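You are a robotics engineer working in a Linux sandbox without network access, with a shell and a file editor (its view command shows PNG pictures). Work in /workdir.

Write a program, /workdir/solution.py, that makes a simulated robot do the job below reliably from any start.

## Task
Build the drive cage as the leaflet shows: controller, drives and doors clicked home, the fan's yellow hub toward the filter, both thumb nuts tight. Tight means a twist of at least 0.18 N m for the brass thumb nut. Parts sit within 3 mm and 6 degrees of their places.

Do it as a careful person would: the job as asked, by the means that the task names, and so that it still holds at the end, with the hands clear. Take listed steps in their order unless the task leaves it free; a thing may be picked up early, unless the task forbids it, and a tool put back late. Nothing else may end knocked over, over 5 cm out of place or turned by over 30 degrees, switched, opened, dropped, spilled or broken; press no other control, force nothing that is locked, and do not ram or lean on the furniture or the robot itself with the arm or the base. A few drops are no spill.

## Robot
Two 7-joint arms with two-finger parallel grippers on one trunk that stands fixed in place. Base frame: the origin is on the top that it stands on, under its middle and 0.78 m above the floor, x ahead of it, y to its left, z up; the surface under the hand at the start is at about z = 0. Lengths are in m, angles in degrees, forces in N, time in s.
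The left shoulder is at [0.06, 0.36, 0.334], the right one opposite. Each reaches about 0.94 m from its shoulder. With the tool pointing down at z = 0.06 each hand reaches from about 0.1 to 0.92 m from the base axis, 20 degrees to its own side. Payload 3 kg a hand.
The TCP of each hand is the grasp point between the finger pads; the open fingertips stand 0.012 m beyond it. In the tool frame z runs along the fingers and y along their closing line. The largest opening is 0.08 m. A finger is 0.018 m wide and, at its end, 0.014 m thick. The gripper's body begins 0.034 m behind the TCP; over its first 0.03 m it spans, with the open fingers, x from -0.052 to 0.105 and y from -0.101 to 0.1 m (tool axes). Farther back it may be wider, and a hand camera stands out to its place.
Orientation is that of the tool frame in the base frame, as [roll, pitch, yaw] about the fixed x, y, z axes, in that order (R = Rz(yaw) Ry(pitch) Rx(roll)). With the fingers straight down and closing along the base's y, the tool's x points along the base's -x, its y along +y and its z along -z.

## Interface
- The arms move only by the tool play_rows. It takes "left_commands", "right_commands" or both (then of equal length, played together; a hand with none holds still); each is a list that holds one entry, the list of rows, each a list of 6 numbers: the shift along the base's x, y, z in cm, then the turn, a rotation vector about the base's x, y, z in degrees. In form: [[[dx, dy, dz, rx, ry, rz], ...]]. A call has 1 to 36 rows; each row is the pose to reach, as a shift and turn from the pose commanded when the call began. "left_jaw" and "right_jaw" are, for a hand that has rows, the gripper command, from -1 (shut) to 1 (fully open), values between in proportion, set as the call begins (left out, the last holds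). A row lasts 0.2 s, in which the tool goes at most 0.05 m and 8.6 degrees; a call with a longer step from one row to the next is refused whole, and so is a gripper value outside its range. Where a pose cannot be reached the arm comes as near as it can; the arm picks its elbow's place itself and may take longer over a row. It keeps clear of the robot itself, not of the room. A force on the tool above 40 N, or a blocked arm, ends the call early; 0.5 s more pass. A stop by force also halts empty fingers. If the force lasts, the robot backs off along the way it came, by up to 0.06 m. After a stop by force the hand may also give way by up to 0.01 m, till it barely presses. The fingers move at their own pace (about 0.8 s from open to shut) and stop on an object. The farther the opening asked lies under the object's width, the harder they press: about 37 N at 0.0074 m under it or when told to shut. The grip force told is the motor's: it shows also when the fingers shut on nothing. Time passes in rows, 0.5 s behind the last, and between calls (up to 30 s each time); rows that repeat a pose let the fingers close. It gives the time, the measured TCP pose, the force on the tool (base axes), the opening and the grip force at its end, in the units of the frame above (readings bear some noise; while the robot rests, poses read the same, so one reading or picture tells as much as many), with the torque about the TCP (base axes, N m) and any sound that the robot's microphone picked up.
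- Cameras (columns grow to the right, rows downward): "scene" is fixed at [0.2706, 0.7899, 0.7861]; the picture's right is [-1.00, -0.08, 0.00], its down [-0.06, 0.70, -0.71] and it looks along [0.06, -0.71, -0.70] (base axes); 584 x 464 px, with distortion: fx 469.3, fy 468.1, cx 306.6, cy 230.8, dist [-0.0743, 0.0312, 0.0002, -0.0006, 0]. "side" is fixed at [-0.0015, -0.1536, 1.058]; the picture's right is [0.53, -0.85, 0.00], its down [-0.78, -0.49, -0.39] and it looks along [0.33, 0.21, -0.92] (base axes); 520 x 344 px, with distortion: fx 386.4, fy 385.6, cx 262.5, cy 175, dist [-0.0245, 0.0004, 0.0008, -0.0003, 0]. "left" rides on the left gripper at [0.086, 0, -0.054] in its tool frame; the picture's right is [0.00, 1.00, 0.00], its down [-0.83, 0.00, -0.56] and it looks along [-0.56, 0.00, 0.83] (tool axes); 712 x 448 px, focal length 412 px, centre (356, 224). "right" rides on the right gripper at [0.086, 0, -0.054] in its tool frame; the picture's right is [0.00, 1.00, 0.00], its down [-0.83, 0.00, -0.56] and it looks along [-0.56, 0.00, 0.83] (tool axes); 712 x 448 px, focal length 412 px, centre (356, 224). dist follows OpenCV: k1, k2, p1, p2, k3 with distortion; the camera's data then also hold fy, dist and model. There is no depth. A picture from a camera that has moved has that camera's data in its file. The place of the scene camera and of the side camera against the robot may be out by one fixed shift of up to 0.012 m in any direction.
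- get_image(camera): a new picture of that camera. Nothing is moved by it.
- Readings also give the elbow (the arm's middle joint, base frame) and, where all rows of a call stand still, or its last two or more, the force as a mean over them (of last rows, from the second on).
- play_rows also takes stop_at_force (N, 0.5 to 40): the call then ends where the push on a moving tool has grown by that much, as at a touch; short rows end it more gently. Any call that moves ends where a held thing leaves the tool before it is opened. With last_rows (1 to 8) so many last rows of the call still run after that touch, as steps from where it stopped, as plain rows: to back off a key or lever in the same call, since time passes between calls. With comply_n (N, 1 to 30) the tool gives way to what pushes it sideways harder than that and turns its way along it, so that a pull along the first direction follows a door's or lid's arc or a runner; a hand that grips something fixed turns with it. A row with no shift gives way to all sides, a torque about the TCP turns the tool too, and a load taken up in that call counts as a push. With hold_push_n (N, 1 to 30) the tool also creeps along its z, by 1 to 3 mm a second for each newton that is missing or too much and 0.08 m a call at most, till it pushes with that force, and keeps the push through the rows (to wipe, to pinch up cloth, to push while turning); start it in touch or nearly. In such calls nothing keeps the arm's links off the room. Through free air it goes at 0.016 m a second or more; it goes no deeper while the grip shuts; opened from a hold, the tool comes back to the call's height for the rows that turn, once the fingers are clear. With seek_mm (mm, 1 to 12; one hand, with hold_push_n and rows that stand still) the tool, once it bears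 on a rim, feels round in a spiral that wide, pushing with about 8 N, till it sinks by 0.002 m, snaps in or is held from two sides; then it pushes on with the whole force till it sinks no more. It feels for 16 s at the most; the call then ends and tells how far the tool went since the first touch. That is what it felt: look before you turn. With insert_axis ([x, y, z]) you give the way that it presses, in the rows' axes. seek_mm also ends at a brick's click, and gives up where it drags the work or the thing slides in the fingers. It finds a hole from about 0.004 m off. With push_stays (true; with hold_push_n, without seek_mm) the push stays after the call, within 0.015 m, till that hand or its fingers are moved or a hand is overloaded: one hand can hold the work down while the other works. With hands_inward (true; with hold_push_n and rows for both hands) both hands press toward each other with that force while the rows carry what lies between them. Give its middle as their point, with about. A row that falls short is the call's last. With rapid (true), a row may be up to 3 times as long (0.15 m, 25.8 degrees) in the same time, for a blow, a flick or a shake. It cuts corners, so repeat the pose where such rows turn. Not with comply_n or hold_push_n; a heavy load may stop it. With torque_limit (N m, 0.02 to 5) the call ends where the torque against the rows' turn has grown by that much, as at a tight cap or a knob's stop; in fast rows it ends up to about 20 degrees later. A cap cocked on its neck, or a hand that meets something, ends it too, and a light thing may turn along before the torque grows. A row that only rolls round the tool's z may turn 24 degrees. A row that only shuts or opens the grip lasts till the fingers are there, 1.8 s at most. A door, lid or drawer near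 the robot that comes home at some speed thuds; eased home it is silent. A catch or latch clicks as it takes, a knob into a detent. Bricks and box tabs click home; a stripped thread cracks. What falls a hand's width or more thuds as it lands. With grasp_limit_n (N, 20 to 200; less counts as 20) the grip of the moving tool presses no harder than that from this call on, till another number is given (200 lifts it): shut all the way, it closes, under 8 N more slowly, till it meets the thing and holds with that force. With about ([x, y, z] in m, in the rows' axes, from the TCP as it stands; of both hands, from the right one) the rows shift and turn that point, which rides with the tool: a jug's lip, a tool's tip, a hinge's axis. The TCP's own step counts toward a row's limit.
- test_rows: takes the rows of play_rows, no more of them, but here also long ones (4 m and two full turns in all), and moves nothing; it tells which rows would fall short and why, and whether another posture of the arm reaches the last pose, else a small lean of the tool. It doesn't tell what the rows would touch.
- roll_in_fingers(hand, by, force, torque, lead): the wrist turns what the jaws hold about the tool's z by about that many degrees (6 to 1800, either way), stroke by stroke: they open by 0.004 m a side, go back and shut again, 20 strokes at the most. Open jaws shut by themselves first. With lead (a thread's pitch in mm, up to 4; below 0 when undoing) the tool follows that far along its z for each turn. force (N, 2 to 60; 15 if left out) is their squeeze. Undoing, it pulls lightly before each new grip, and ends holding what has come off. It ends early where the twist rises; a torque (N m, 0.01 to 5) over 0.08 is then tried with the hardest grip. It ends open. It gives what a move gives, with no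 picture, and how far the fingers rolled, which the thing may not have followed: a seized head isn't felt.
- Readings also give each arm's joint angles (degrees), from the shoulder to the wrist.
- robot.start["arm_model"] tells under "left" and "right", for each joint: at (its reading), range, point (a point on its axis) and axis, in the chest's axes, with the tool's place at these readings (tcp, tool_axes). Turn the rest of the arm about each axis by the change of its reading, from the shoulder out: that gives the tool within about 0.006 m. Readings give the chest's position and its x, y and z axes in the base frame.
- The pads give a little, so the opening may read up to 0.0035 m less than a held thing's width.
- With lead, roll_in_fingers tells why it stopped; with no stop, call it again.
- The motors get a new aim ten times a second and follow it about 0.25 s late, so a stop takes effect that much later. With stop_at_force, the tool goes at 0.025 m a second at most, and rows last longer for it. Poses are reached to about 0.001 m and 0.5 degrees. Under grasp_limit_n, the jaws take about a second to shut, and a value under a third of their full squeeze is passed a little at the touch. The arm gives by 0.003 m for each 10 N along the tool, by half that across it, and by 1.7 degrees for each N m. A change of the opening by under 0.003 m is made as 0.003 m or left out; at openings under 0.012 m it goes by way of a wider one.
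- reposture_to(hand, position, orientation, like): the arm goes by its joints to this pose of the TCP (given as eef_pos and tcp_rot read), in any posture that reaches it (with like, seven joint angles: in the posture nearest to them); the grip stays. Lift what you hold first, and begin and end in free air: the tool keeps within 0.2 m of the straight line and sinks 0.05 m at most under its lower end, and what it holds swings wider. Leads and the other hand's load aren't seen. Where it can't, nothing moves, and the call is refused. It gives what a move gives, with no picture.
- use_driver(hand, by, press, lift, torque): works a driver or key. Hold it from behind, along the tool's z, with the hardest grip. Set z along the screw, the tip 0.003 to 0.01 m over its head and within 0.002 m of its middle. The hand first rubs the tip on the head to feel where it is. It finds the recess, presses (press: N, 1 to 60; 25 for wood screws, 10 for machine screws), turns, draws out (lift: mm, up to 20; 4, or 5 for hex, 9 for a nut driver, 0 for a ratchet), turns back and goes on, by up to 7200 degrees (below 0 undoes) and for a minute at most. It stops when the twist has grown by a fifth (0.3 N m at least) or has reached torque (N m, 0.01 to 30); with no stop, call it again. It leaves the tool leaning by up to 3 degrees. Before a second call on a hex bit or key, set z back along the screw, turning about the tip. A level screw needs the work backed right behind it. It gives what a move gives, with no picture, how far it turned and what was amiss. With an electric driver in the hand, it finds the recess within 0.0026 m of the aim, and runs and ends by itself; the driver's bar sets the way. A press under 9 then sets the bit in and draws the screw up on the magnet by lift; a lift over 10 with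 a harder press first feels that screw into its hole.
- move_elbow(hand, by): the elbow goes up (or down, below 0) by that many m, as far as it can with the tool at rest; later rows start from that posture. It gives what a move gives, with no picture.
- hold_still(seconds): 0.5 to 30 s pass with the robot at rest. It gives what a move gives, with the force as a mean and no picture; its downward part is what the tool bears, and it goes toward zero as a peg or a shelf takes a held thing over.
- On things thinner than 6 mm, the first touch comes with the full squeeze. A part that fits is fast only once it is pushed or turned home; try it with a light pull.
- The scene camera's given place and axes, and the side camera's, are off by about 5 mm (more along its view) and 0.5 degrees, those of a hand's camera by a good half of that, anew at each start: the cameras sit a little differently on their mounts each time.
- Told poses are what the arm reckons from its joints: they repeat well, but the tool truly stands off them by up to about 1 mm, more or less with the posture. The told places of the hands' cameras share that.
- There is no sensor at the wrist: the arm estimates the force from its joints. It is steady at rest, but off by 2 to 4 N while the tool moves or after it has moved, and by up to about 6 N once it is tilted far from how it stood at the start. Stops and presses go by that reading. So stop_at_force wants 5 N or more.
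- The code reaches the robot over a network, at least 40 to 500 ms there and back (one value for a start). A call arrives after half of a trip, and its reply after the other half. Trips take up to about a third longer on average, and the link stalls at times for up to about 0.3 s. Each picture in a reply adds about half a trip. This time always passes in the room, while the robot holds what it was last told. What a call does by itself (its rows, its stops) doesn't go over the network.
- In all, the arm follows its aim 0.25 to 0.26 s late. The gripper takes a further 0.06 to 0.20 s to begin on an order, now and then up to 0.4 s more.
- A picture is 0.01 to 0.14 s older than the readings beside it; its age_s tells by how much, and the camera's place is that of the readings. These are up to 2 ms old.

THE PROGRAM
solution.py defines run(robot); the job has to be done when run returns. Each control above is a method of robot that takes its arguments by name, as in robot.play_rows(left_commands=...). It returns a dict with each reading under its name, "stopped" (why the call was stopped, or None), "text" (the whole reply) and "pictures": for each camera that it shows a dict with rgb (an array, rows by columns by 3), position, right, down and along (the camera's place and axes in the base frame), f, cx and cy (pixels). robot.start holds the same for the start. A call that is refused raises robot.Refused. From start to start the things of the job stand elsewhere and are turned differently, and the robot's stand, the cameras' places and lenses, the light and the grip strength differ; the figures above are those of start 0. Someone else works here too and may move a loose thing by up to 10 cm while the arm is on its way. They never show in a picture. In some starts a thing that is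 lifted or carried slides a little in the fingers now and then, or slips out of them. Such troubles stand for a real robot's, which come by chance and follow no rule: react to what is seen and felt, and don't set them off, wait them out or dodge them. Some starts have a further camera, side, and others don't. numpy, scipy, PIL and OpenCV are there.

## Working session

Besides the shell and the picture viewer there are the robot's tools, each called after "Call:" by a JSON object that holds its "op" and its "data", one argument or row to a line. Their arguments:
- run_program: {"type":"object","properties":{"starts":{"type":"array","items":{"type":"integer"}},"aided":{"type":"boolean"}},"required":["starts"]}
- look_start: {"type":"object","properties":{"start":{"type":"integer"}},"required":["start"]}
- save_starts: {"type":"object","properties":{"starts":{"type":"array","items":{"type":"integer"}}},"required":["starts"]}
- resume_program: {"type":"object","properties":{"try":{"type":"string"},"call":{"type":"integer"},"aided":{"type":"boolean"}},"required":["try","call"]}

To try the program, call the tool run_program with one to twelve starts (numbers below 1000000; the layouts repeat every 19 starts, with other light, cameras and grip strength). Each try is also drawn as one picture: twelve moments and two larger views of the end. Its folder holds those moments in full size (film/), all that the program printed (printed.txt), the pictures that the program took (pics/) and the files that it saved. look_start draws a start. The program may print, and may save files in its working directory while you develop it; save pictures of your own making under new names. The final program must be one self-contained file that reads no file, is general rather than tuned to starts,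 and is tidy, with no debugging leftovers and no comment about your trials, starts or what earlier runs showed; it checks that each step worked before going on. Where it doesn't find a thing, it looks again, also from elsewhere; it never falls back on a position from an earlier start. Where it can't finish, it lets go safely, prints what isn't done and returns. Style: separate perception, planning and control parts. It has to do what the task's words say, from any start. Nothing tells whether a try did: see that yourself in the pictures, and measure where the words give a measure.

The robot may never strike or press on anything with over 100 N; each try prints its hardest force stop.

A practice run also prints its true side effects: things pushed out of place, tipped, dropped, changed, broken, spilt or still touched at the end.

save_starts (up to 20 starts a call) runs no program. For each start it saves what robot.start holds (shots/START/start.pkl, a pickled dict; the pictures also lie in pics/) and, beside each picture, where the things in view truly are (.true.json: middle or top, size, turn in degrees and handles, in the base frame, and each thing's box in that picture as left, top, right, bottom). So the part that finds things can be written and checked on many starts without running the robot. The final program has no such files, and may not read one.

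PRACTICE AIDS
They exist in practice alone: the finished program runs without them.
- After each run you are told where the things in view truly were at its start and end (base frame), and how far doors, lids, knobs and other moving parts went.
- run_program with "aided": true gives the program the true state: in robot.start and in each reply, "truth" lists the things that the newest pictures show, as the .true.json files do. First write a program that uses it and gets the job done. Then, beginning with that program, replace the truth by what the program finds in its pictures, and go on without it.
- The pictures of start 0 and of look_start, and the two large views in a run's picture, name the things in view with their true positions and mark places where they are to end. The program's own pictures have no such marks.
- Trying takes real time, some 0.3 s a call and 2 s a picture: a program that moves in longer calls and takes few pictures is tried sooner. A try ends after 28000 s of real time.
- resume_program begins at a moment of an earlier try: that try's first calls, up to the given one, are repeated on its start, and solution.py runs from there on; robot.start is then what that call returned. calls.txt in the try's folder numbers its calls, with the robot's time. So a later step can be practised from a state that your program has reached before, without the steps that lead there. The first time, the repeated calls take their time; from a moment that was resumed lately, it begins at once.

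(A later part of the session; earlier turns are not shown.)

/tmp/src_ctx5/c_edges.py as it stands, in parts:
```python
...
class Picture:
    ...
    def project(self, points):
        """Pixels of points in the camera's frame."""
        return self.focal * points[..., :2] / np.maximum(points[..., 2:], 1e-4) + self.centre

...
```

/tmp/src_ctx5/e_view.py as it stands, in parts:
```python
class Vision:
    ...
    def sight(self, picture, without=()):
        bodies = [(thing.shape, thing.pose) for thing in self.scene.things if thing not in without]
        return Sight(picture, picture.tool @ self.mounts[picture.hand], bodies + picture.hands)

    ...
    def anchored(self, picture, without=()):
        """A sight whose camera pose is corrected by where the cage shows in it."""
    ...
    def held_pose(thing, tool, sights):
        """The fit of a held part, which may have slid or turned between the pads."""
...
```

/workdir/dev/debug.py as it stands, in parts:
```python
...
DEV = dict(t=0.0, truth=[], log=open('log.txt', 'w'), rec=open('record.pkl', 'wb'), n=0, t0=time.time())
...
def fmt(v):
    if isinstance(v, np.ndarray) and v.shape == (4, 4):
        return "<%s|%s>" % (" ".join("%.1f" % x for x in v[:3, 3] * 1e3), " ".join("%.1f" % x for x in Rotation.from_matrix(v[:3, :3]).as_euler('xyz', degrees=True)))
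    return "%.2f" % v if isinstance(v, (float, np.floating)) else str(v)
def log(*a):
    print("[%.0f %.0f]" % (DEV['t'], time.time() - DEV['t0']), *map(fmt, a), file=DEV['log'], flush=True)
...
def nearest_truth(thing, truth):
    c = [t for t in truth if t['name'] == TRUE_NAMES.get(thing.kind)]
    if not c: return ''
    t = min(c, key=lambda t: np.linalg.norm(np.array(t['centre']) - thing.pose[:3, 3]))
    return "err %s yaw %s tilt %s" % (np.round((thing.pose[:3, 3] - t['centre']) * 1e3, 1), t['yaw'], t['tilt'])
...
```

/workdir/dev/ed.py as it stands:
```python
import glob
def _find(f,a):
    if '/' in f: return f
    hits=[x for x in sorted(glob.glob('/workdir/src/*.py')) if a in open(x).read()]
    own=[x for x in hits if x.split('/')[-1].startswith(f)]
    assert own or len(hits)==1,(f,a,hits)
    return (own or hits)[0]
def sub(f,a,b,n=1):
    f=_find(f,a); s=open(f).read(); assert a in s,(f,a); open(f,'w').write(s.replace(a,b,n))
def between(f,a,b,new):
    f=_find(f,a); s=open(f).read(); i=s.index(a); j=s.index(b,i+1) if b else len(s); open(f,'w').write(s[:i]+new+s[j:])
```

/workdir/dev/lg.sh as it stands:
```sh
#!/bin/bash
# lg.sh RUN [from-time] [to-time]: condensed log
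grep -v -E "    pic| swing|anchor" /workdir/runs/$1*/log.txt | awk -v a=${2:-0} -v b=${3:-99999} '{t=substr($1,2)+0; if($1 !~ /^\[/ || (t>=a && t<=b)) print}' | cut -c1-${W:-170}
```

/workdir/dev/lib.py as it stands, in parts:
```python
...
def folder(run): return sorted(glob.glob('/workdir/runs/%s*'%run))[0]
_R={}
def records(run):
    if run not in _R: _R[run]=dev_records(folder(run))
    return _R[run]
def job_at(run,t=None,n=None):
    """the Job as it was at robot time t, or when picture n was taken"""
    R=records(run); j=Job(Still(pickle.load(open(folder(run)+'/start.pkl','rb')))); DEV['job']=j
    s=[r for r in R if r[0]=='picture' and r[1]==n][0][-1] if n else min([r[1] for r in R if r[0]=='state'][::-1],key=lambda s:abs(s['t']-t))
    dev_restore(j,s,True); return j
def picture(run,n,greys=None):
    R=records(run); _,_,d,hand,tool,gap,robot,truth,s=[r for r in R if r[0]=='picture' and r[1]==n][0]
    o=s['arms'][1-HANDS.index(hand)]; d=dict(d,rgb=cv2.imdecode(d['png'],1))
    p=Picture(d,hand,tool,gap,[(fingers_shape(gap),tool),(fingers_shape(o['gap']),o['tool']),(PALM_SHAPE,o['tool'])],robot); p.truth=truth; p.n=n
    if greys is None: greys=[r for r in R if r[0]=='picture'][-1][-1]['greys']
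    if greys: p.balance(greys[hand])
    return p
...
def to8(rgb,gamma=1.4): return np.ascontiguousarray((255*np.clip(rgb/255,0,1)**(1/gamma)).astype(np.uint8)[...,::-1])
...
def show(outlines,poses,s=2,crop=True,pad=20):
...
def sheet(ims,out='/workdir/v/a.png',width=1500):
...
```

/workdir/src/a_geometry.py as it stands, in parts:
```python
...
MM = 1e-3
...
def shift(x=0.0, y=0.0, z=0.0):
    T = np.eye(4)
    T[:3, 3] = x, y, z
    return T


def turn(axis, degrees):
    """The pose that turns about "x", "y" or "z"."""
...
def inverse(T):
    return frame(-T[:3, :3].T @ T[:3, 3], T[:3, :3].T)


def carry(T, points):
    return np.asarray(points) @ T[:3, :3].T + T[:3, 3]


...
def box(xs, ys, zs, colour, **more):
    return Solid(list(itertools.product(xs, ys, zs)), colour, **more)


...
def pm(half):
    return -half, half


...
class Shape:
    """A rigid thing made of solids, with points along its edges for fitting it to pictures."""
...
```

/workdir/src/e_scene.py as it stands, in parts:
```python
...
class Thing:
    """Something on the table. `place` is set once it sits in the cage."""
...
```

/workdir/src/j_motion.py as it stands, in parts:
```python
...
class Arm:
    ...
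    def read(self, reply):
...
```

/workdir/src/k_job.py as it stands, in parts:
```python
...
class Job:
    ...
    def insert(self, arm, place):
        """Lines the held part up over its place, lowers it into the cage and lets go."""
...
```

```bash
cd /workdir && W=200 dev/lg.sh 027_start7 | awk '/fill filter/{f=1} f' | head -70; echo ......; grep -n -B12 "caught" runs/027_start0/log.txt | grep -v -E "pic|swing|anchor" | cut -c1-190
```

```text
[432 267] === fill filter 80.00
[432 268] pick filter left <212.6 382.4 70.7|-1.6 -0.3 -62.1> hold <0.0 -17.0 58.0|180.0 44.0 90.0> 0.02
[437 269] track filter 0.60 46 <0.6 6.2 1.5|1.4 0.4 -0.6>
[437 269]       truth filter err [4.4 1.7 0. ] yaw -63.0 tilt 0
[440 271] track filter 0.33 102 <0.1 -2.1 -0.1|0.4 -0.0 -0.2>
[440 271] track filter 0.59 17 <5.9 -0.7 -0.0|0.2 -0.1 2.7>
[440 271] TROUBLE it isn't where it was
[440 271] === fill filter 80.00
[453 276] found filter 0.19 <214.2 382.9 71.2|-0.8 0.2 -62.9>
[453 277] track filter 0.56 92 <0.1 0.7 0.8|0.9 -0.1 -0.1>
[453 277] pick filter left <215.0 383.1 71.9|0.1 0.0 -63.0> hold <0.0 -17.0 58.0|-180.0 -44.0 -90.0> 0.02
[459 279] track filter 0.98 82 <0.4 0.4 0.0|-0.2 -0.0 0.1>
[459 279]       truth filter err [ 1.5 -0.  -0. ] yaw -63.0 tilt 0
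[462 280] track filter 0.93 157 <-0.1 -0.9 0.1|0.1 0.0 0.0>
[462 280]       truth filter err [ 0.7 -0.3  0. ] yaw -63.0 tilt 0
[467 282]  grip 4.60 5.00 [-1.7 -1.7  1.7]
[481 289]  observer <342.3 -220.9 326.2|179.9 20.7 -89.9>
[481 290]  held 0.76 85 <0.2 -0.2 -0.1|-1.4 -0.0 -0.1>
[481 290]       truth filter err [ 0.6 -0.4  0. ] yaw -90.0 tilt 0
[485 295]  held 0.69 115 <0.1 -1.6 0.4|1.6 -0.2 0.0>
[485 295]       truth filter err [-1.7 -0.4  0. ] yaw -90.0 tilt 1
[485 295]  miss 2.97 <0.4 -1.4 0.5|1.4 -0.4 0.1>
[488 299]  held 0.71 102 <0.1 0.7 0.1|-0.8 -0.1 -0.2>
[488 299]       truth filter err [-0.4 -1.  -0.3] yaw -90.0 tilt 0
[488 299]  miss 1.83 <0.1 0.9 0.2|-0.8 0.2 -0.0>
[493 300]    ! play_rows stopped in row 5 (left hand): FORCE (line)  [-1.2 -0.7  0.1] [-1.1 -0.7 -0.9]
[493 300]  lowered 105.58 9.00 [-1.2 -0.7  0.1]
[493 300] TROUBLE it caught on the way in
[493 300] === fill filter 80.00
[498 302]  observer <342.5 -221.1 326.3|179.8 20.7 -90.1>
[498 304]  held 0.87 97 <-0.7 5.5 -0.7|0.6 0.6 0.4>
[498 304]       truth filter err [ 4.9  0.4 -0.3] yaw -90.0 tilt 1
[502 308]  held 0.70 103 <0.4 -5.5 0.9|2.1 -0.4 -0.3>
[502 308]       truth filter err [-0.1 -0.4  0.2] yaw -90.0 tilt 1
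[502 308]  miss 7.98 <0.4 -5.8 0.7|1.9 -0.3 -0.2>
[506 312]  held 0.58 115 <0.2 -1.0 -0.3|-2.4 -0.1 -0.0>
[506 312]       truth filter err [-2.2 -0.2  0.3] yaw -90.0 tilt 2
[506 312]  miss 4.02 <0.3 -0.9 -0.2|-2.4 -0.4 -0.3>
[509 316]  held 0.73 118 <-0.1 0.4 0.0|-0.1 -0.2 -0.0>
[509 316]       truth filter err [-1.2  0.  -0.2] yaw -90.0 tilt 0
[509 316]  miss 0.35 <0.0 0.1 0.3|-0.0 -0.0 0.2>
[513 318]    ! play_rows stopped in row 5 (left hand): FORCE (line)  [-2.7 -1.4  1.8] [-1.1 -0.9 -1.1]
[513 318]  lowered 106.07 9.00 [-2.7 -1.4  1.8]
[513 318] TROUBLE it caught on the way in
[513 318] === fill filter 80.00
[518 320] put away <450.0 265.0 14.2|180.0 0.0 180.0>
[523 322]    ! play_rows stopped in row 21 (left hand): FORCE (line)  [ 0.1  0.9 -1. ] [-1.5 -0.2 -0.8]
[535 329] found filter 0.19 <491.3 283.9 72.1|0.1 -0.2 -99.5>
[540 331] track filter 0.18 73 <-2.1 -1.1 -0.1|-0.2 0.2 -0.3>
[543 333] found filter 0.18 <433.0 285.4 71.8|-0.2 -0.3 -91.0>
[548 335] track filter 0.20 69 <1.7 -2.1 0.2|0.2 0.6 1.0>
[552 337] found filter 0.22 <481.8 241.4 71.5|0.1 0.1 -90.5>
[558 340] track filter 0.17 37 <1.2 3.9 -2.5|-0.1 0.6 1.0>
[589 357] found filter 0.20 <483.5 274.8 72.4|-0.4 2.1 94.4>
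[595 360] track filter 0.12 81 <-5.5 10.4 6.5|0.3 -1.8 3.0>
[597 361] found filter 0.26 <454.0 276.3 71.6|-0.0 0.5 94.1>
[603 364] track filter 0.25 99 <5.6 0.4 0.5|-0.0 -0.6 -3.6>
[624 374] found filter 0.17 <374.2 -99.5 71.8|0.4 -0.2 89.6>
[631 377] track filter 0.19 77 <0.0 0.1 0.2|-0.4 0.1 0.0>
[642 384] found filter 0.19 <368.0 -308.1 72.1|-0.0 -0.4 -2.5>
[649 387] track filter 0.34 123 <7.4 6.2 -0.1|0.1 -0.5 0.3>
[655 388] TROUBLE the filter can't be found
[655 388] === fill filter 80.00
[667 395] found filter 0.25 <482.5 279.8 72.0|0.1 -0.0 -89.9>
[673 397] track filter 0.20 58 <-2.2 -5.5 -0.0|-0.1 0.0 0.0>
[675 399] found filter 0.19 <433.2 286.1 72.0|-0.1 -0.2 -89.5>
[680 401] track filter 0.20 76 <-3.8 6.8 0.1|0.0 0.1 -2.3>
[684 403] found filter 0.21 <469.8 266.3 4.0|-55.8 -90.0 -124.4>
[690 405] track filter 0.29 75 <-1.4 -1.1 2.6|-0.5 -0.2 0.0>
[692 407] found filter 0.19 <479.4 230.6 73.6|-0.7 0.2 -90.6>
......
285-[366 222]  held 0.91 191 <0.1 -0.8 0.5|0.3 0.2 -0.5>
286-[366 222]       truth fan err [0.5 0.5 0.5] yaw -90.0 tilt 0
291-[371 225]  held 0.77 184 <-0.9 -0.2 -0.4|-1.7 -0.1 -0.3>
292-[371 225]       truth fan err [-0.4  1.   0.1] yaw -90.0 tilt 0
293-[371 225]  miss 2.00 <-0.6 -0.5 -0.4|-1.4 0.2 -0.2>
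294-[374 227]    ! play_rows stopped in row 5 (right hand): FORCE (line)  [0.5 0.7 1.8] [-1.   1.1  0.5]
295-[374 227]  lowered 62.84 2.00 [-1.   1.1  0.5]
296:[374 227] TROUBLE it caught on the way in
--
541-[788 408]  held 0.79 245 <-1.1 -0.8 0.4|0.1 -0.1 0.5>
542-[788 408]       truth door err [-0.7  0.5  1. ] yaw -90.0 tilt 1
547-[793 411]  held 0.82 115 <0.1 0.6 -0.2|0.1 -0.3 0.3>
548-[793 411]       truth door err [-0.8  0.7  1. ] yaw -90.0 tilt 1
549-[793 411]  miss 0.76 <-0.3 0.2 -0.1|0.2 -0.3 0.5>
550-[796 412]    ! play_rows stopped in row 4 (right hand): FORCE (line)  [1.6 1.1 0.5] [0.2 1.3 2.9]
551-[796 412]  lowered 4.52 0.00 [0.2 1.3 2.9]
552:[796 412] TROUBLE it caught on the way in
```

View /workdir/runs/027_start0/film.png

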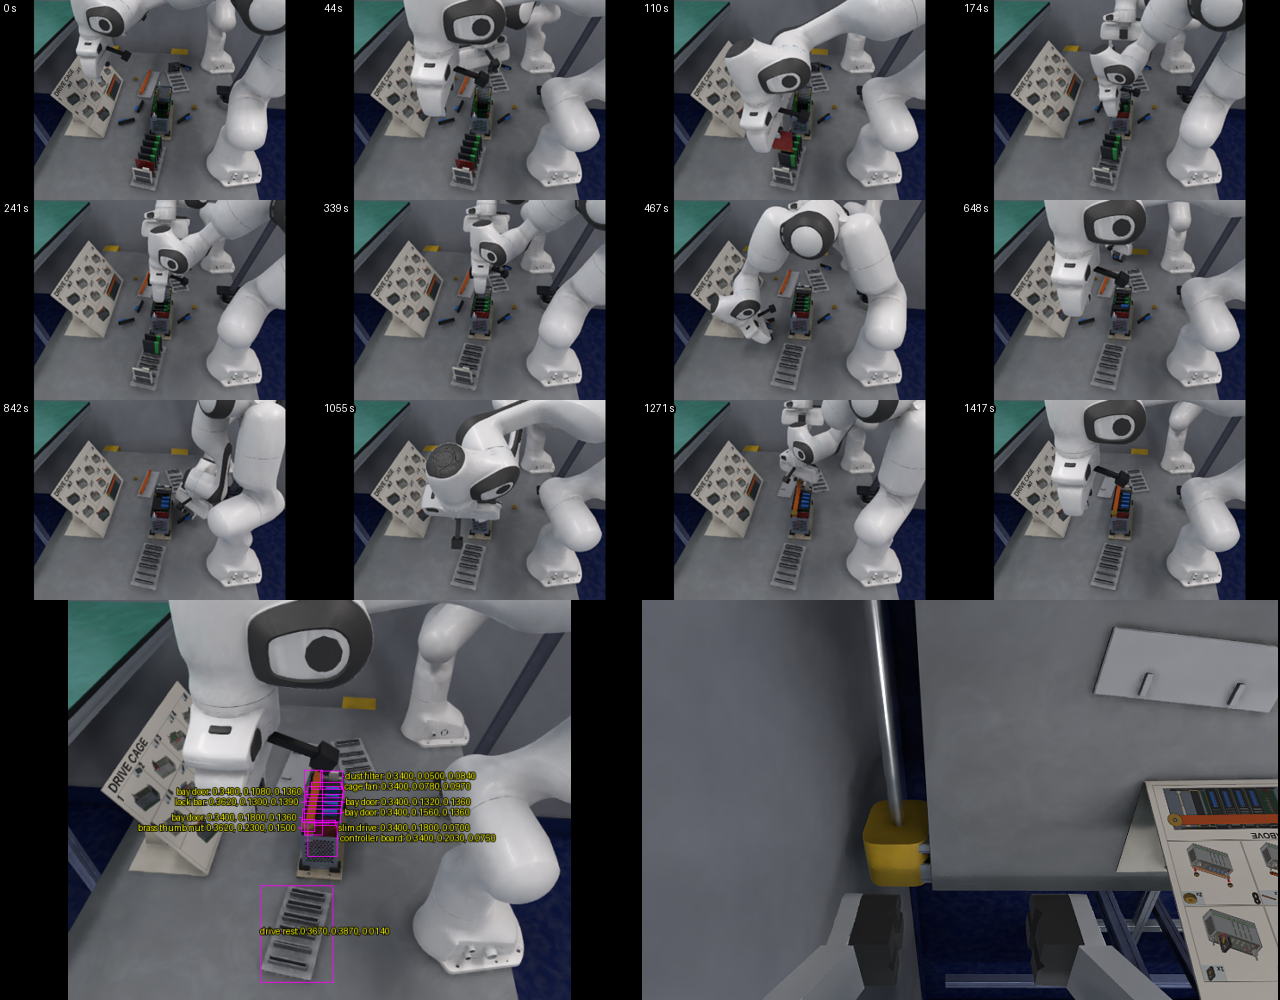

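```bash
cd /workdir && grep -n "pic" runs/027_start7/log.txt | awk -F'[][ ]+' '$2>=481 && $2<=510' | tr '\n' ';'; cat > /tmp/a.py <<'E'
exec(open('/workdir/dev/lib.py').read())
run='027_start7'
import sys
ims=[]
for ns in eval(sys.argv[1]):
    j=job_at(run,n=ns[0]); arm=[a for a in j.arms if a.load][0]; th=arm.load
    ps=[picture(run,n) for n in ns]; sights=[j.vision.anchored(p,[th]) for p in ps]
    f=j.vision.held_pose(th,arm.tool,sights); print(fmt(f.pose),f.support,f.count,[t for t in ps[1].truth if t['name']=='dust filter'])
    for o in f.outlines: ims.append(show([o],[f.pose],s=3 if o.sight.picture.hand!=arm.hand else 1.5,pad=40))
sheet(ims)
E
OMP_NUM_THREADS=1 python3 /tmp/a.py "[(98,99),(100,101)]" 2>&1 | tail
```

```text
358:[481 289]     pic 82 left;359:[481 290]     pic 83 right;364:[485 292]     pic 84 left;365:[485 293]     pic 85 right;371:[488 296]     pic 86 left;372:[488 297]     pic 87 right;383:[498 303]     pic 88 left;384:[498 303]     pic 89 right;389:[502 306]     pic 90 left;390:[502 307]     pic 91 right;396:[506 310]     pic 92 left;397:[506 310]     pic 93 right;403:[509 314]     pic 94 left;404:[509 315]     pic 95 right;Traceback (most recent call last):
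  File "/tmp/a.py", line 6, in <module>
    j=job_at(run,n=ns[0]); arm=[a for a in j.arms if a.load][0]; th=arm.load
                               ~~~~~~~~~~~~~~~~~~~~~~~~~~~~~^^^
IndexError: list index out of range
```

```bash
cd /workdir && OMP_NUM_THREADS=1 python3 /tmp/a.py "[(84,85),(94,95)]" 2>&1 | tail
```

```text
[0 0]  anchor left 0.79 376 <0.2 0.0 -0.3|-0.0 -0.1 0.0>
[0 1]  anchor right 0.75 219 <-0.1 0.0 -0.1|-0.0 0.0 -0.0>
<338.3 -50.4 200.0|1.3 -0.4 -89.9> 0.6886580709129348 115 [{'name': 'dust filter', 'centre': [0.34, -0.05, 0.2], 'size': [0.005, 0.07, 0.128], 'yaw': -90.0, 'tilt': 1, 'foot_top_z': [0.135, 0.265]}]
[0 2]  anchor left 0.84 426 <0.2 0.1 -0.3|-0.1 -0.1 0.1>
[0 3]  anchor right 0.79 229 <-0.0 0.3 -0.1|-0.0 0.1 0.0>
<339.8 -50.0 199.8|-0.1 -0.0 -89.8> 0.7277566249149574 118 [{'name': 'dust filter', 'centre': [0.341, -0.05, 0.2], 'size': [0.005, 0.07, 0.128], 'yaw': -90.0, 'tilt': 0, 'foot_top_z': [0.135, 0.264]}]
```

View /workdir/v/a.png

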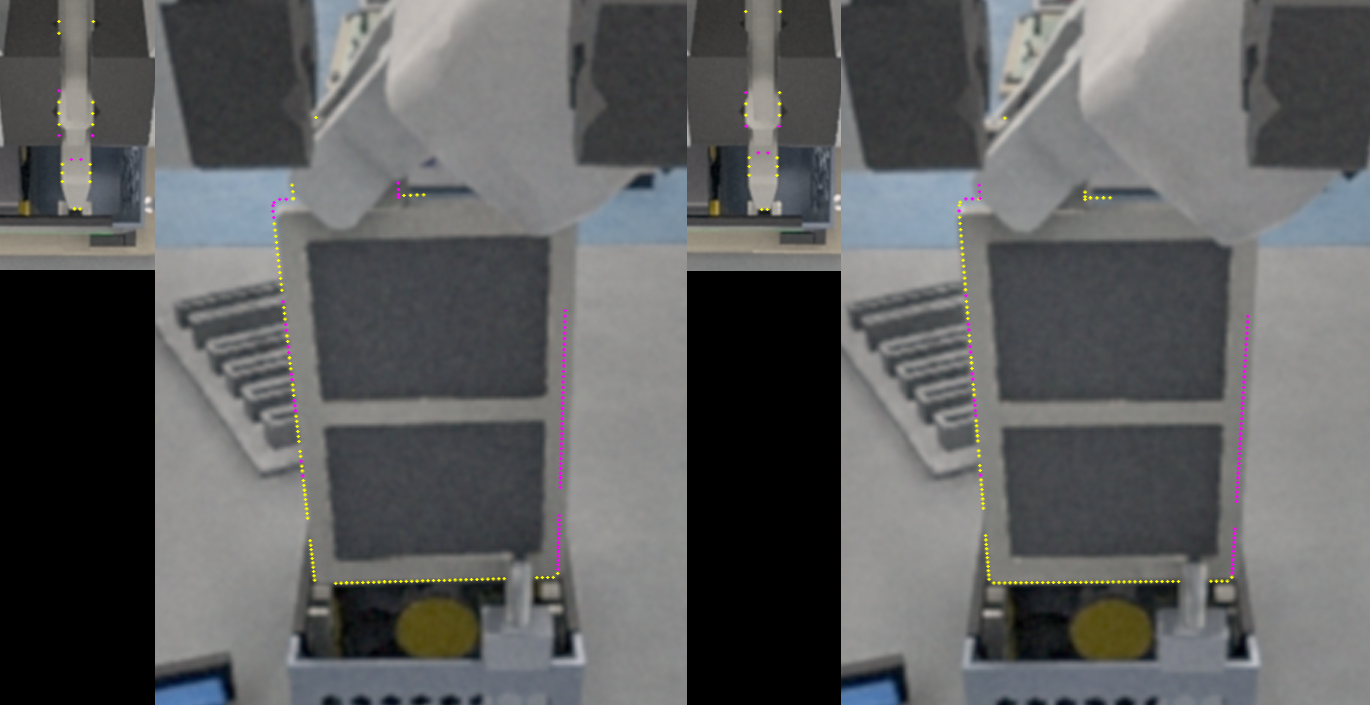

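```bash
cd /workdir && cat > /tmp/a.py <<'E'
exec(open('/workdir/dev/lib.py').read())
ims=[]
def face(p,sight,T,x,ys=(-42,42),zs=(-70,70),res=.2):
    y,z=np.meshgrid(np.arange(*ys,res),np.arange(zs[1],zs[0],-res)); X=carry(T,np.stack([0*y+x,y,z],-1)*MM)
    u=p.project(carry(inverse(sight.camera),X)).astype(np.float32); im=cv2.remap(to8(p.rgb),u[...,0],u[...,1],cv2.INTER_CUBIC)
    for yy in (-35,-30,30,35): cv2.line(im,(int((yy-ys[0])/res),0),(int((yy-ys[0])/res),9999),(0,255,255),1)
    for zz in range(-60,61,10): cv2.line(im,(0,int((zs[1]-zz)/res)),(20,int((zs[1]-zz)/res)),(0,255,255),1)
    return im
for run in ('027_start7','027_start0','027_start5'):
    R=records(run); n=0
    for r in R:
        if r[0]=='picture':
            t=[t for t in r[7] if t['name']=='dust filter']
            if not t or t[0]['tilt']>0 or t[0]['centre'][2]>.075: continue
            t=t[0]; T=shift(*t['centre'])@turn('z',t['yaw']); j=job_at(run,n=r[1])
            if not j.vision.mounts.get(r[3]) is not None or not j.scene.surveyed: continue
            cam=r[4]@j.vision.mounts[r[3]]; l=carry(inverse(T),cam[:3,3])
            print(run,r[1],r[3],np.round(l*1e3))
E
OMP_NUM_THREADS=1 python3 /tmp/a.py | head -60
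```

```text
027_start7 17 right [191.   1. 204.]
027_start7 18 left [ 34.  48. 220.]
027_start7 19 left [ 36.   9. 181.]
027_start7 20 left [294. -38. 324.]
027_start7 21 right [ 553. -139.  277.]
027_start7 22 left [296. -36. 269.]
027_start7 23 right [ 553. -139.  277.]
027_start7 24 left [295. -37. 236.]
027_start7 25 right [ 553. -139.  277.]
027_start7 26 left [133.  41. 221.]
027_start7 27 left [-49. -74. 347.]
027_start7 28 left [ 167. -184.  347.]
027_start7 29 left [148.  -1. 221.]
027_start7 30 left [156. -25. 171.]
027_start7 31 left [305. -67. 303.]
027_start7 32 right [ 573. -149.  277.]
027_start7 33 left [305. -68. 249.]
027_start7 34 right [ 573. -149.  277.]
027_start7 35 left [306. -68. 220.]
027_start7 36 right [ 573. -149.  277.]
027_start7 37 left [ 286. -106.  186.]
027_start7 38 right [ 573. -149.  277.]
027_start7 39 left [126.  41. 221.]
027_start7 40 left [127.  12. 175.]
027_start7 41 left [340. -54. 311.]
027_start7 42 right [ 595. -160.  277.]
027_start7 43 left [339. -51. 257.]
027_start7 44 right [ 595. -161.  277.]
027_start7 45 left [341. -53. 230.]
027_start7 46 right [ 595. -161.  277.]
027_start7 47 left [ 308. -117.  186.]
027_start7 48 right [ 594. -161.  277.]
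027_start7 49 left [ 57.  74. 214.]
027_start7 50 left [ 65.  36. 175.]
027_start7 51 right [103.  88. 201.]
027_start7 52 right [ 99.  89. 147.]
027_start7 53 right [411.  33. 275.]
027_start7 54 left [127.  76. 273.]
027_start7 55 right [411.  33. 219.]
027_start7 56 left [126.  76. 273.]
027_start7 57 left [127.  76. 273.]
027_start7 58 right [411.  33. 189.]
027_start7 59 right [ 71. 136. 174.]
027_start7 60 right [ 67. 123. 121.]
027_start7 61 right [442.  42. 250.]
027_start7 62 left [148.  65. 273.]
027_start7 63 right [442.  41. 195.]
027_start7 64 left [148.  65. 273.]
027_start7 65 left [148.  65. 273.]
027_start7 66 right [443.  41. 170.]
027_start7 67 right [ 857. -318.  255.]
027_start7 68 right [752. -82. 133.]
027_start7 69 right [ 738. -115.   73.]
027_start7 70 right [466.  23. 200.]
027_start7 71 left [174.  52. 273.]
027_start7 72 right [464.  22. 147.]
027_start7 73 left [174.  52. 273.]
027_start7 74 left [174.  52. 273.]
027_start7 75 right [465.  22. 150.]
027_start7 76 left [ -4. 164. 109.]
```

```bash
cd /workdir && cat > /tmp/a.py <<'E'
exec(open('/workdir/dev/lib.py').read())
ims=[]
def face(p,sight,T,x,ys=(-42,42),zs=(-70,70),res=.2):
    y,z=np.meshgrid(np.arange(*ys,res),np.arange(zs[1],zs[0],-res)); X=carry(T,np.stack([0*y+x,y,z],-1)*MM)
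    u=p.project(carry(inverse(sight.camera),X)).astype(np.float32); im=cv2.remap(to8(p.rgb),u[...,0],u[...,1],cv2.INTER_CUBIC)
    for yy in (-35,-30,30,35):
        for z0 in range(0,700,60): cv2.line(im,(int((yy-ys[0])/res),z0),(int((yy-ys[0])/res),z0+12),(0,255,255),1)
    for zz in range(-60,61,10): cv2.line(im,(200,int((zs[1]-zz)/res)),(220,int((zs[1]-zz)/res)),(0,255,255) if zz else (0,0,255),1)
    return im
run='027_start7'
for n in (40,50,69):
    p=picture(run,n); j=job_at(run,n=n); t=[t for t in p.truth if t['name']=='dust filter'][0]; T=shift(*t['centre'])@turn('z',t['yaw']); print(t)
    ims.append(face(p,j.vision.sight(p),T,2.5))
ims=ims[:2]
for run,n in (('027_start7',95),):
    p=picture(run,n); j=job_at(run,n=n); t=[t for t in p.truth if t['name']=='dust filter'][0]; T=shift(*t['centre'])@turn('z',t['yaw']); print(t)
    ims.append(face(p,j.vision.anchored(p),T,2.5))
sheet(ims)
E
OMP_NUM_THREADS=1 python3 /tmp/a.py | head -60
```

```text
{'name': 'dust filter', 'centre': [0.214, 0.383, 0.072], 'size': [0.005, 0.07, 0.128], 'yaw': -63.0, 'tilt': 0, 'foot_top_z': [0.008, 0.136]}
{'name': 'dust filter', 'centre': [0.214, 0.383, 0.072], 'size': [0.005, 0.07, 0.128], 'yaw': -63.0, 'tilt': 0, 'foot_top_z': [0.008, 0.136]}
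{'name': 'dust filter', 'centre': [0.214, 0.383, 0.072], 'size': [0.005, 0.07, 0.128], 'yaw': -63.0, 'tilt': 0, 'foot_top_z': [0.008, 0.136]}
{'name': 'dust filter', 'centre': [0.341, -0.05, 0.2], 'size': [0.005, 0.07, 0.128], 'yaw': -90.0, 'tilt': 0, 'foot_top_z': [0.135, 0.264]}
[0 1]  anchor right 0.79 229 <-0.0 0.3 -0.1|-0.0 0.1 0.0>
```

View /workdir/v/a.png

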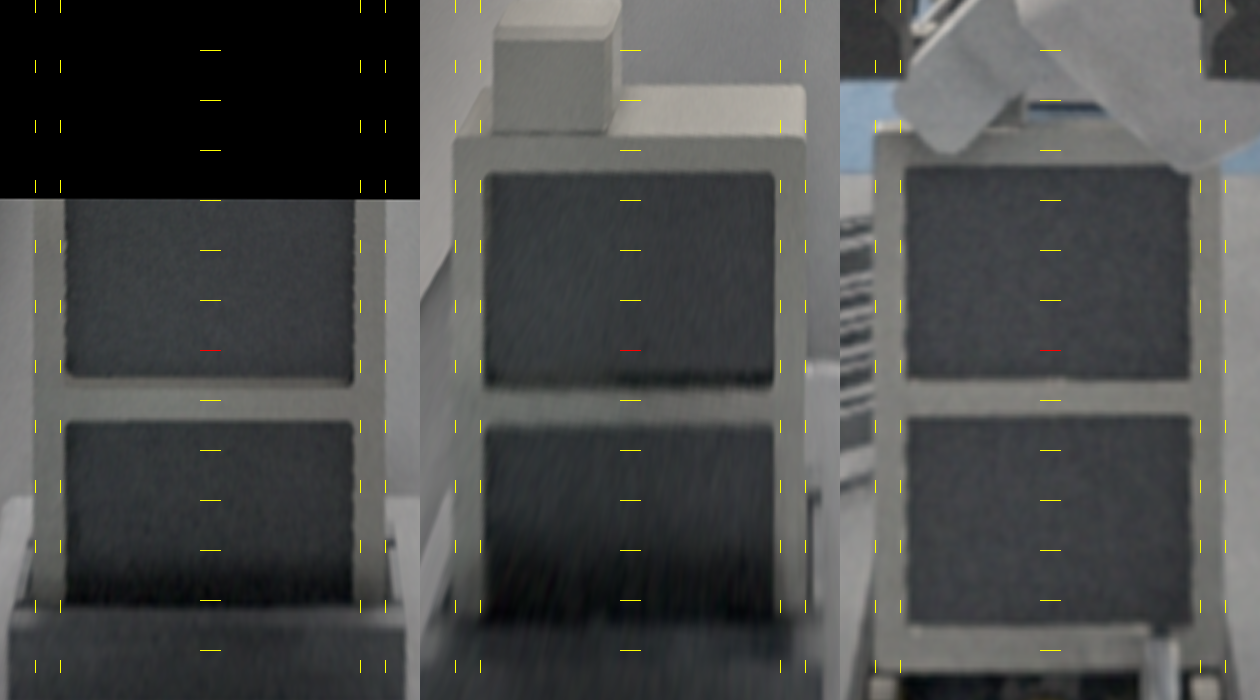

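```bash
cd /workdir && python3 - <<'E'
exec(open('dev/ed.py').read())
between('b','    "filter": Shape(','    "door": Shape','''    "filter": Shape([box(pm(2.5), pm(35), (-64, 45.5), "white", bevel=0.8),
                     box(pm(2.5), (-27.8, -4), (45.5, 64.2), "white", bevel=0.8),
                     box(pm(2.55), pm(28.8), (-5.7, 36.8), "slate"),
                     box(pm(2.55), pm(28.8), (-55, -12.8), "slate")]),
''')
E
cat > dev/t_held.py <<'E'
"""t_held.py RUN... [kind=..] : refits all held measurements; env SHOW=n,n draws"""
exec(open('/workdir/dev/lib.py').read())
DEV['log']=open('/dev/null','w'); kind=os.environ.get('KIND'); SHOW=eval(os.environ.get('SHOW','()')+',') if os.environ.get('SHOW') else None; ims=[]
for run in sys.argv[1:]:
    lines=[l for l in open(folder(run)+'/log.txt') if 'anchor' not in l]
    for i,l in enumerate(lines):
        if ' held ' in l and '!' not in l and 'TROUBLE' not in l:
            ns=[]; k=i-1
            while ' pic ' in lines[k] and len(ns)<2: ns.insert(0,int(lines[k].split()[-2])); k-=1
            if SHOW and ns[0] not in SHOW: continue
            j=job_at(run,n=ns[0]); arm=[a for a in j.arms if a.load][0]; th=arm.load
            if kind and th.kind!=kind: continue
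            ps=[picture(run,n) for n in ns]; sights=[j.vision.anchored(p,[th]) if len(ps)>1 else j.vision.sight(p,[th]) for p in ps]
            f=j.vision.held_pose(th,arm.tool,sights)
            print(run,ns,th.kind,'%.2f %d'%(f.support,f.count),'in tool',fmt(inverse(arm.tool)@f.pose),'step',fmt(inverse(th.pose)@f.pose),nearest_truth(Thing(th.kind,f.pose),ps[-1].truth),flush=True)
            if SHOW:
                for o in f.outlines: ims.append(show([o],[f.pose],s=3 if o.sight.picture.hand!=arm.hand else 1.5,pad=30))
    _R.clear()
if SHOW: sheet(ims)
E
export OMP_NUM_THREADS=1; KIND=filter python3 dev/t_held.py 027_start7 027_start5 027_start0;  KIND=fan python3 dev/t_held.py 027_start7 027_start5 027_start0
```

```text
027_start7 [82, 83] filter 0.91 345 in tool <-52.2 -0.5 30.2|-136.6 0.1 -89.8> step <0.6 -0.4 0.3|-0.4 -0.4 -0.2> err [ 0.5 -0.8  0.4] yaw -90.0 tilt 0
027_start7 [84, 85] filter 0.92 335 in tool <-52.0 -0.4 30.2|-136.5 0.2 -89.9> step <0.3 -0.3 0.5|1.2 -0.4 -0.0> err [-0.3 -0.5  0.2] yaw -90.0 tilt 1
027_start7 [86, 87] filter 0.92 402 in tool <-51.7 -0.5 30.1|-136.4 0.2 -89.9> step <0.1 1.1 0.4|-0.3 -0.2 -0.0> err [ 0. -1. -0.] yaw -90.0 tilt 0
027_start7 [88, 89] filter 0.93 370 in tool <-51.5 -0.7 30.3|-136.3 0.2 -89.7> step <0.2 0.2 0.2|0.6 -0.2 -0.0> err [-0.4 -0.5  0.7] yaw -90.0 tilt 1
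027_start7 [90, 91] filter 0.92 352 in tool <-51.6 -0.4 30.6|-136.3 0.1 -89.9> step <0.7 -5.4 0.8|-0.0 -0.7 -0.3> err [-0.  -0.6  0.1] yaw -90.0 tilt 1
027_start7 [92, 93] filter 0.90 335 in tool <-51.8 -0.6 30.4|-136.8 0.1 -89.8> step <0.4 0.3 -0.2|-2.6 -0.3 -0.1> err [-0.9 -0.4  0.4] yaw -90.0 tilt 2
027_start7 [94, 95] filter 0.93 404 in tool <-51.6 -0.4 30.4|-136.4 0.2 -89.7> step <-0.0 1.1 0.3|0.2 -0.3 -0.1> err [-0.4 -0.1  0. ] yaw -90.0 tilt 0
027_start5 [92, 93] filter 0.90 571 in tool <27.1 0.2 53.4|-168.2 -0.1 89.8> step <-0.2 -2.0 -0.2|-0.3 0.0 0.0> err [-0.6  0.4 -0.6] yaw -90.0 tilt 0
027_start5 [94, 95] filter 0.93 479 in tool <27.3 -0.0 53.3|-167.9 0.1 89.8> step <-0.0 -1.1 0.2|0.7 -0.4 0.3> err [-0.3  0.4 -0.4] yaw -90.0 tilt 1
027_start5 [96, 97] filter 0.90 565 in tool <26.4 0.3 53.5|-168.3 -0.2 89.8> step <0.5 -1.4 0.4|0.9 0.1 0.1> err [-0.6 -0.4 -0.6] yaw -90.0 tilt 1
027_start5 [98, 99] filter 0.95 610 in tool <26.9 -0.5 53.6|-168.2 0.1 89.8> step <-0.6 -0.8 0.0|0.5 -0.5 0.4> err [-0.   0.7 -0.5] yaw -90.0 tilt 1
027_start5 [104, 105] filter 0.91 544 in tool <16.5 0.1 55.7|179.9 0.0 89.8> step <0.4 -0.6 2.0|0.0 -0.2 0.3> err [-0.4 -0.2 -0.7] yaw -90.0 tilt 0
027_start5 [106, 107] filter 0.94 457 in tool <17.0 -0.3 55.7|179.9 0.2 89.7> step <0.1 -0.3 0.7|-0.0 -0.7 0.6> err [-0.6  0.9 -0.2] yaw -90.0 tilt 1
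027_start0 [78, 79] filter 0.81 397 in tool <-28.6 0.6 52.9|-167.7 0.1 -91.0> step <-0.0 -0.3 0.0|0.4 0.0 1.0> err [-1.   0.5  0.3] yaw -90.0 tilt 0
027_start0 [80, 81] filter 0.93 496 in tool <-29.0 0.5 53.1|-167.7 0.1 -90.5> step <-1.0 -5.2 -0.5|-2.5 0.4 -0.0> err [-0.9  0.  -0.1] yaw -90.0 tilt 3
027_start0 [82, 83] filter 0.96 529 in tool <-29.0 0.2 53.1|-167.8 -0.0 -90.1> step <0.0 -0.8 -0.1|-0.6 0.3 -0.0> err [-0.5  0.4 -0.4] yaw -90.0 tilt 1
027_start7 [70, 71] fan 0.88 205 in tool <12.0 0.1 27.3|-156.4 -0.4 90.6> step <0.1 0.5 0.2|-0.5 -0.0 -0.5> err [ 0.2  0.1 -0. ] yaw -90.0 tilt 0
027_start7 [72, 73] fan 0.84 178 in tool <12.2 -0.1 27.3|-156.3 -0.2 90.4> step <-0.2 0.2 -0.1|0.2 -0.1 0.2> err [ 0.4  0.6 -0.2] yaw -89.0 tilt 1
027_start5 [84, 85] fan 0.83 235 in tool <0.4 -0.8 29.4|-179.7 -1.3 90.3> step <-0.8 -0.1 0.5|0.3 1.3 -0.4> err [0.3 0.8 0.4] yaw -90.0 tilt 1
027_start5 [86, 87] fan 0.76 127 in tool <0.5 -1.0 29.4|179.5 -1.1 90.1> step <-0.2 0.1 0.0|-0.7 -0.1 0.1> err [-0.2  0.3  0.2] yaw -90.0 tilt 0
027_start0 [66, 67] fan 0.91 191 in tool <0.4 -0.1 32.2|-155.6 -0.2 90.1> step <0.1 -0.8 0.5|0.3 0.2 -0.5> err [0.5 0.5 0.5] yaw -90.0 tilt 0
027_start0 [68, 69] fan 0.77 184 in tool <0.4 -1.0 32.7|-157.3 -0.3 90.4> step <-0.9 -0.2 -0.4|-1.7 -0.1 -0.3> err [-0.4  1.   0.1] yaw -90.0 tilt 0
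027_start0 [70, 71] fan 0.90 186 in tool <-0.1 -0.3 32.2|-155.7 -0.4 90.5> step <0.7 -0.2 0.6|1.6 0.1 -0.2> err [-0.2  0.9  0.4] yaw -89.0 tilt 2
027_start0 [72, 73] fan 0.85 194 in tool <0.3 -0.6 32.6|-156.1 -0.3 90.4> step <-0.3 0.2 -0.5|-0.4 -0.0 0.2> err [ 0.1  0.6 -0.1] yaw -89.0 tilt 0
```

```bash
cd /workdir && export OMP_NUM_THREADS=1; SHOW=66,68 python3 dev/t_held.py 027_start0; cp v/a.png v/b.png; KIND=door python3 dev/t_held.py 027_start0 027_start5
```

```text
027_start0 [66, 67] fan 0.91 191 in tool <0.4 -0.1 32.2|-155.6 -0.2 90.1> step <0.1 -0.8 0.5|0.3 0.2 -0.5> err [0.5 0.5 0.5] yaw -90.0 tilt 0
027_start0 [68, 69] fan 0.77 184 in tool <0.4 -1.0 32.7|-157.3 -0.3 90.4> step <-0.9 -0.2 -0.4|-1.7 -0.1 -0.3> err [-0.4  1.   0.1] yaw -90.0 tilt 0
027_start0 [88] door 0.94 74 in tool <-11.6 18.3 9.2|179.4 72.2 179.4> step <-2.2 0.0 -1.0|0.2 7.8 0.1> err [-0.8 -0.6 -0.1] yaw 172.0 tilt 82
027_start0 [91, 92] door 0.82 230 in tool <1.9 -17.5 14.4|180.0 15.2 0.1> step <-0.8 -0.7 0.6|0.1 -0.2 -0.0> err [-1.1  0.6  1. ] yaw -90.0 tilt 1
027_start0 [93, 94] door 0.79 121 in tool <1.3 -17.1 15.2|-178.5 15.7 1.7> step <-0.7 -0.4 -0.6|1.1 -0.6 -1.5> err [-1.2  1.4  0.3] yaw -90.0 tilt 0
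027_start0 [99] door 1.00 66 in tool <-12.4 18.6 6.6|-179.5 79.2 -180.0> step <0.1 0.2 -1.1|0.3 0.9 -0.2> err [-0.3 -1.   0.2] yaw 62.0 tilt 90
027_start0 [104] door 0.97 117 in tool <11.1 -18.0 8.5|2.8 80.2 -177.3> step <0.7 -0.2 0.3|0.2 -0.0 0.4> err [ 0.5 -0.7 -0.5] yaw -56.0 tilt 116
027_start0 [107] door 0.93 60 in tool <-12.2 18.8 7.5|-177.3 79.6 -177.6> step <-0.1 0.8 -1.3|0.3 0.5 -0.3> err [-1.3  0.4 -0.1] yaw -58.0 tilt 91
027_start0 [110, 111] door 0.77 231 in tool <2.8 -17.9 14.2|-179.8 15.5 -0.0> step <-1.3 -0.4 0.7|0.1 -0.3 0.1> err [-0.5  0.4  1.2] yaw -91.0 tilt 1
027_start0 [112, 113] door 0.71 121 in tool <2.9 -17.9 14.2|-179.7 15.7 -0.1> step <0.1 0.1 -0.1|0.2 -0.2 0.1> err [-0.7  0.8  0.8] yaw -91.0 tilt 0
027_start0 [120] door 0.79 75 in tool <-10.7 18.1 7.1|-177.0 78.1 -177.3> step <0.1 0.3 -0.1|0.1 1.8 -0.4> err [-0.2 -0.1  0.4] yaw 21.0 tilt 90
027_start0 [123, 124] door 0.80 246 in tool <2.6 -17.7 14.9|179.9 14.9 -0.7> step <-1.1 -0.8 0.4|0.2 -0.0 0.5> err [-0.7  0.5  1. ] yaw -90.0 tilt 1
027_start0 [125, 126] door 0.83 116 in tool <2.7 -18.3 15.1|179.8 15.2 -1.0> step <0.1 0.6 -0.2|0.1 -0.3 0.3> err [-0.8  0.7  1. ] yaw -90.0 tilt 1
027_start0 [127, 128] door 0.81 253 in tool <2.5 -17.7 14.7|179.6 15.3 -0.6> step <-0.2 -0.6 0.4|-0.3 -0.1 -0.4> err [-0.9  0.3  0.7] yaw -91.0 tilt 0
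027_start0 [129, 130] door 0.86 137 in tool <2.2 -18.0 14.8|179.3 15.4 -0.8> step <-0.3 0.3 -0.0|-0.3 -0.2 0.2> err [-0.5  1.2  0.9] yaw -90.0 tilt 1
027_start0 [137] door 0.96 78 in tool <-11.7 17.7 6.8|-173.2 79.1 -174.6> step <0.2 0.0 -0.5|1.5 0.9 -1.0> err [-0.1  0.8 -0.7] yaw -76.0 tilt 90
027_start0 [140, 141] door 0.77 230 in tool <2.8 -17.8 15.3|-179.7 14.8 0.0> step <-1.0 -0.1 -0.1|0.4 -0.0 0.1> err [-0.8  0.1  0.1] yaw -90.0 tilt 1
027_start0 [142, 143] door 0.80 120 in tool <2.8 -17.7 14.9|-179.8 14.5 -0.3> step <0.1 -0.1 0.4|-0.1 0.3 0.4> err [-0.8  0.1  0.4] yaw -90.0 tilt 0
027_start5 [112] door 0.98 76 in tool <-12.2 18.9 7.3|-177.9 79.2 -177.8> step <-0.0 0.6 -1.4|-0.0 0.9 -0.4> err [-1.1 -0.3 -1.1] yaw -4.0 tilt 91
027_start5 [115, 116] door 0.64 196 in tool <3.4 -17.8 14.9|-179.8 15.4 -0.2> step <-0.5 -0.0 0.3|0.4 -0.2 0.3> err [-0.5  0.7  0.7] yaw -90.0 tilt 1
027_start5 [117, 118] door 0.68 134 in tool <3.5 -17.8 15.1|-179.9 15.9 -0.5> step <0.0 -0.0 -0.2|-0.0 -0.4 0.3> err [-0.1  0.2  0.4] yaw -90.0 tilt 0
027_start5 [125] door 0.94 74 in tool <-12.5 18.8 7.6|-177.5 79.6 -177.3> step <-0.1 0.8 -1.7|0.1 0.5 -0.5> err [-1.5  0.5 -0.1] yaw -57.0 tilt 91
027_start5 [128, 129] door 0.70 228 in tool <3.1 -17.8 14.4|179.9 15.2 -0.6> step <-0.5 -0.3 0.2|0.2 -0.1 0.3> err [-0.3  0.9  0.4] yaw -90.0 tilt 1
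027_start5 [130, 131] door 0.71 129 in tool <3.3 -17.7 14.7|179.9 15.4 -0.9> step <0.1 -0.1 -0.3|0.0 -0.2 0.3> err [-0.2  0.1  0.4] yaw -90.0 tilt 1
027_start5 [142] door 0.95 38 in tool <-15.1 18.4 4.7|0.8 67.4 0.5> step <0.4 0.1 -0.9|0.3 2.3 0.3> err [-0.3 -1.  -0.3] yaw 61.0 tilt 115
027_start5 [145] door 1.00 73 in tool <-12.1 19.0 7.7|-179.4 79.0 -179.2> step <-0.2 0.6 -1.4|-0.1 0.8 -0.3> err [-0.3 -1.  -0.6] yaw 65.0 tilt 90
027_start5 [148, 149] door 0.75 194 in tool <-4.0 17.6 14.4|-179.8 12.9 -179.7> step <0.4 -0.3 0.1|0.2 2.2 -0.3> err [-1.1  0.2  0.2] yaw -90.0 tilt 1
027_start5 [150, 151] door 0.68 101 in tool <-3.5 18.1 14.6|180.0 17.4 -179.2> step <-0.5 0.5 -0.1|-0.3 -4.5 -0.4> err [-0.8  0.6  0.1] yaw -90.0 tilt 3
027_start5 [158] door 1.00 64 in tool <-12.1 18.7 7.1|-177.9 79.4 -178.1> step <-0.1 0.8 -1.3|0.2 0.6 -0.3> err [-0.3 -1.4 -0. ] yaw 69.0 tilt 90
027_start5 [161, 162] door 0.74 200 in tool <-4.0 18.1 14.8|-179.8 12.6 -179.7> step <0.1 0.2 -0.1|-0.0 2.4 -0.3> err [-0.2  0.2 -0.2] yaw -90.0 tilt 1
027_start5 [163, 164] door 0.54 105 in tool <-3.8 18.4 15.0|179.3 15.8 -179.8> step <-0.2 0.3 -0.2|-0.9 -3.2 0.1> err [ 0.   0.5 -0.5] yaw -90.0 tilt 3
```

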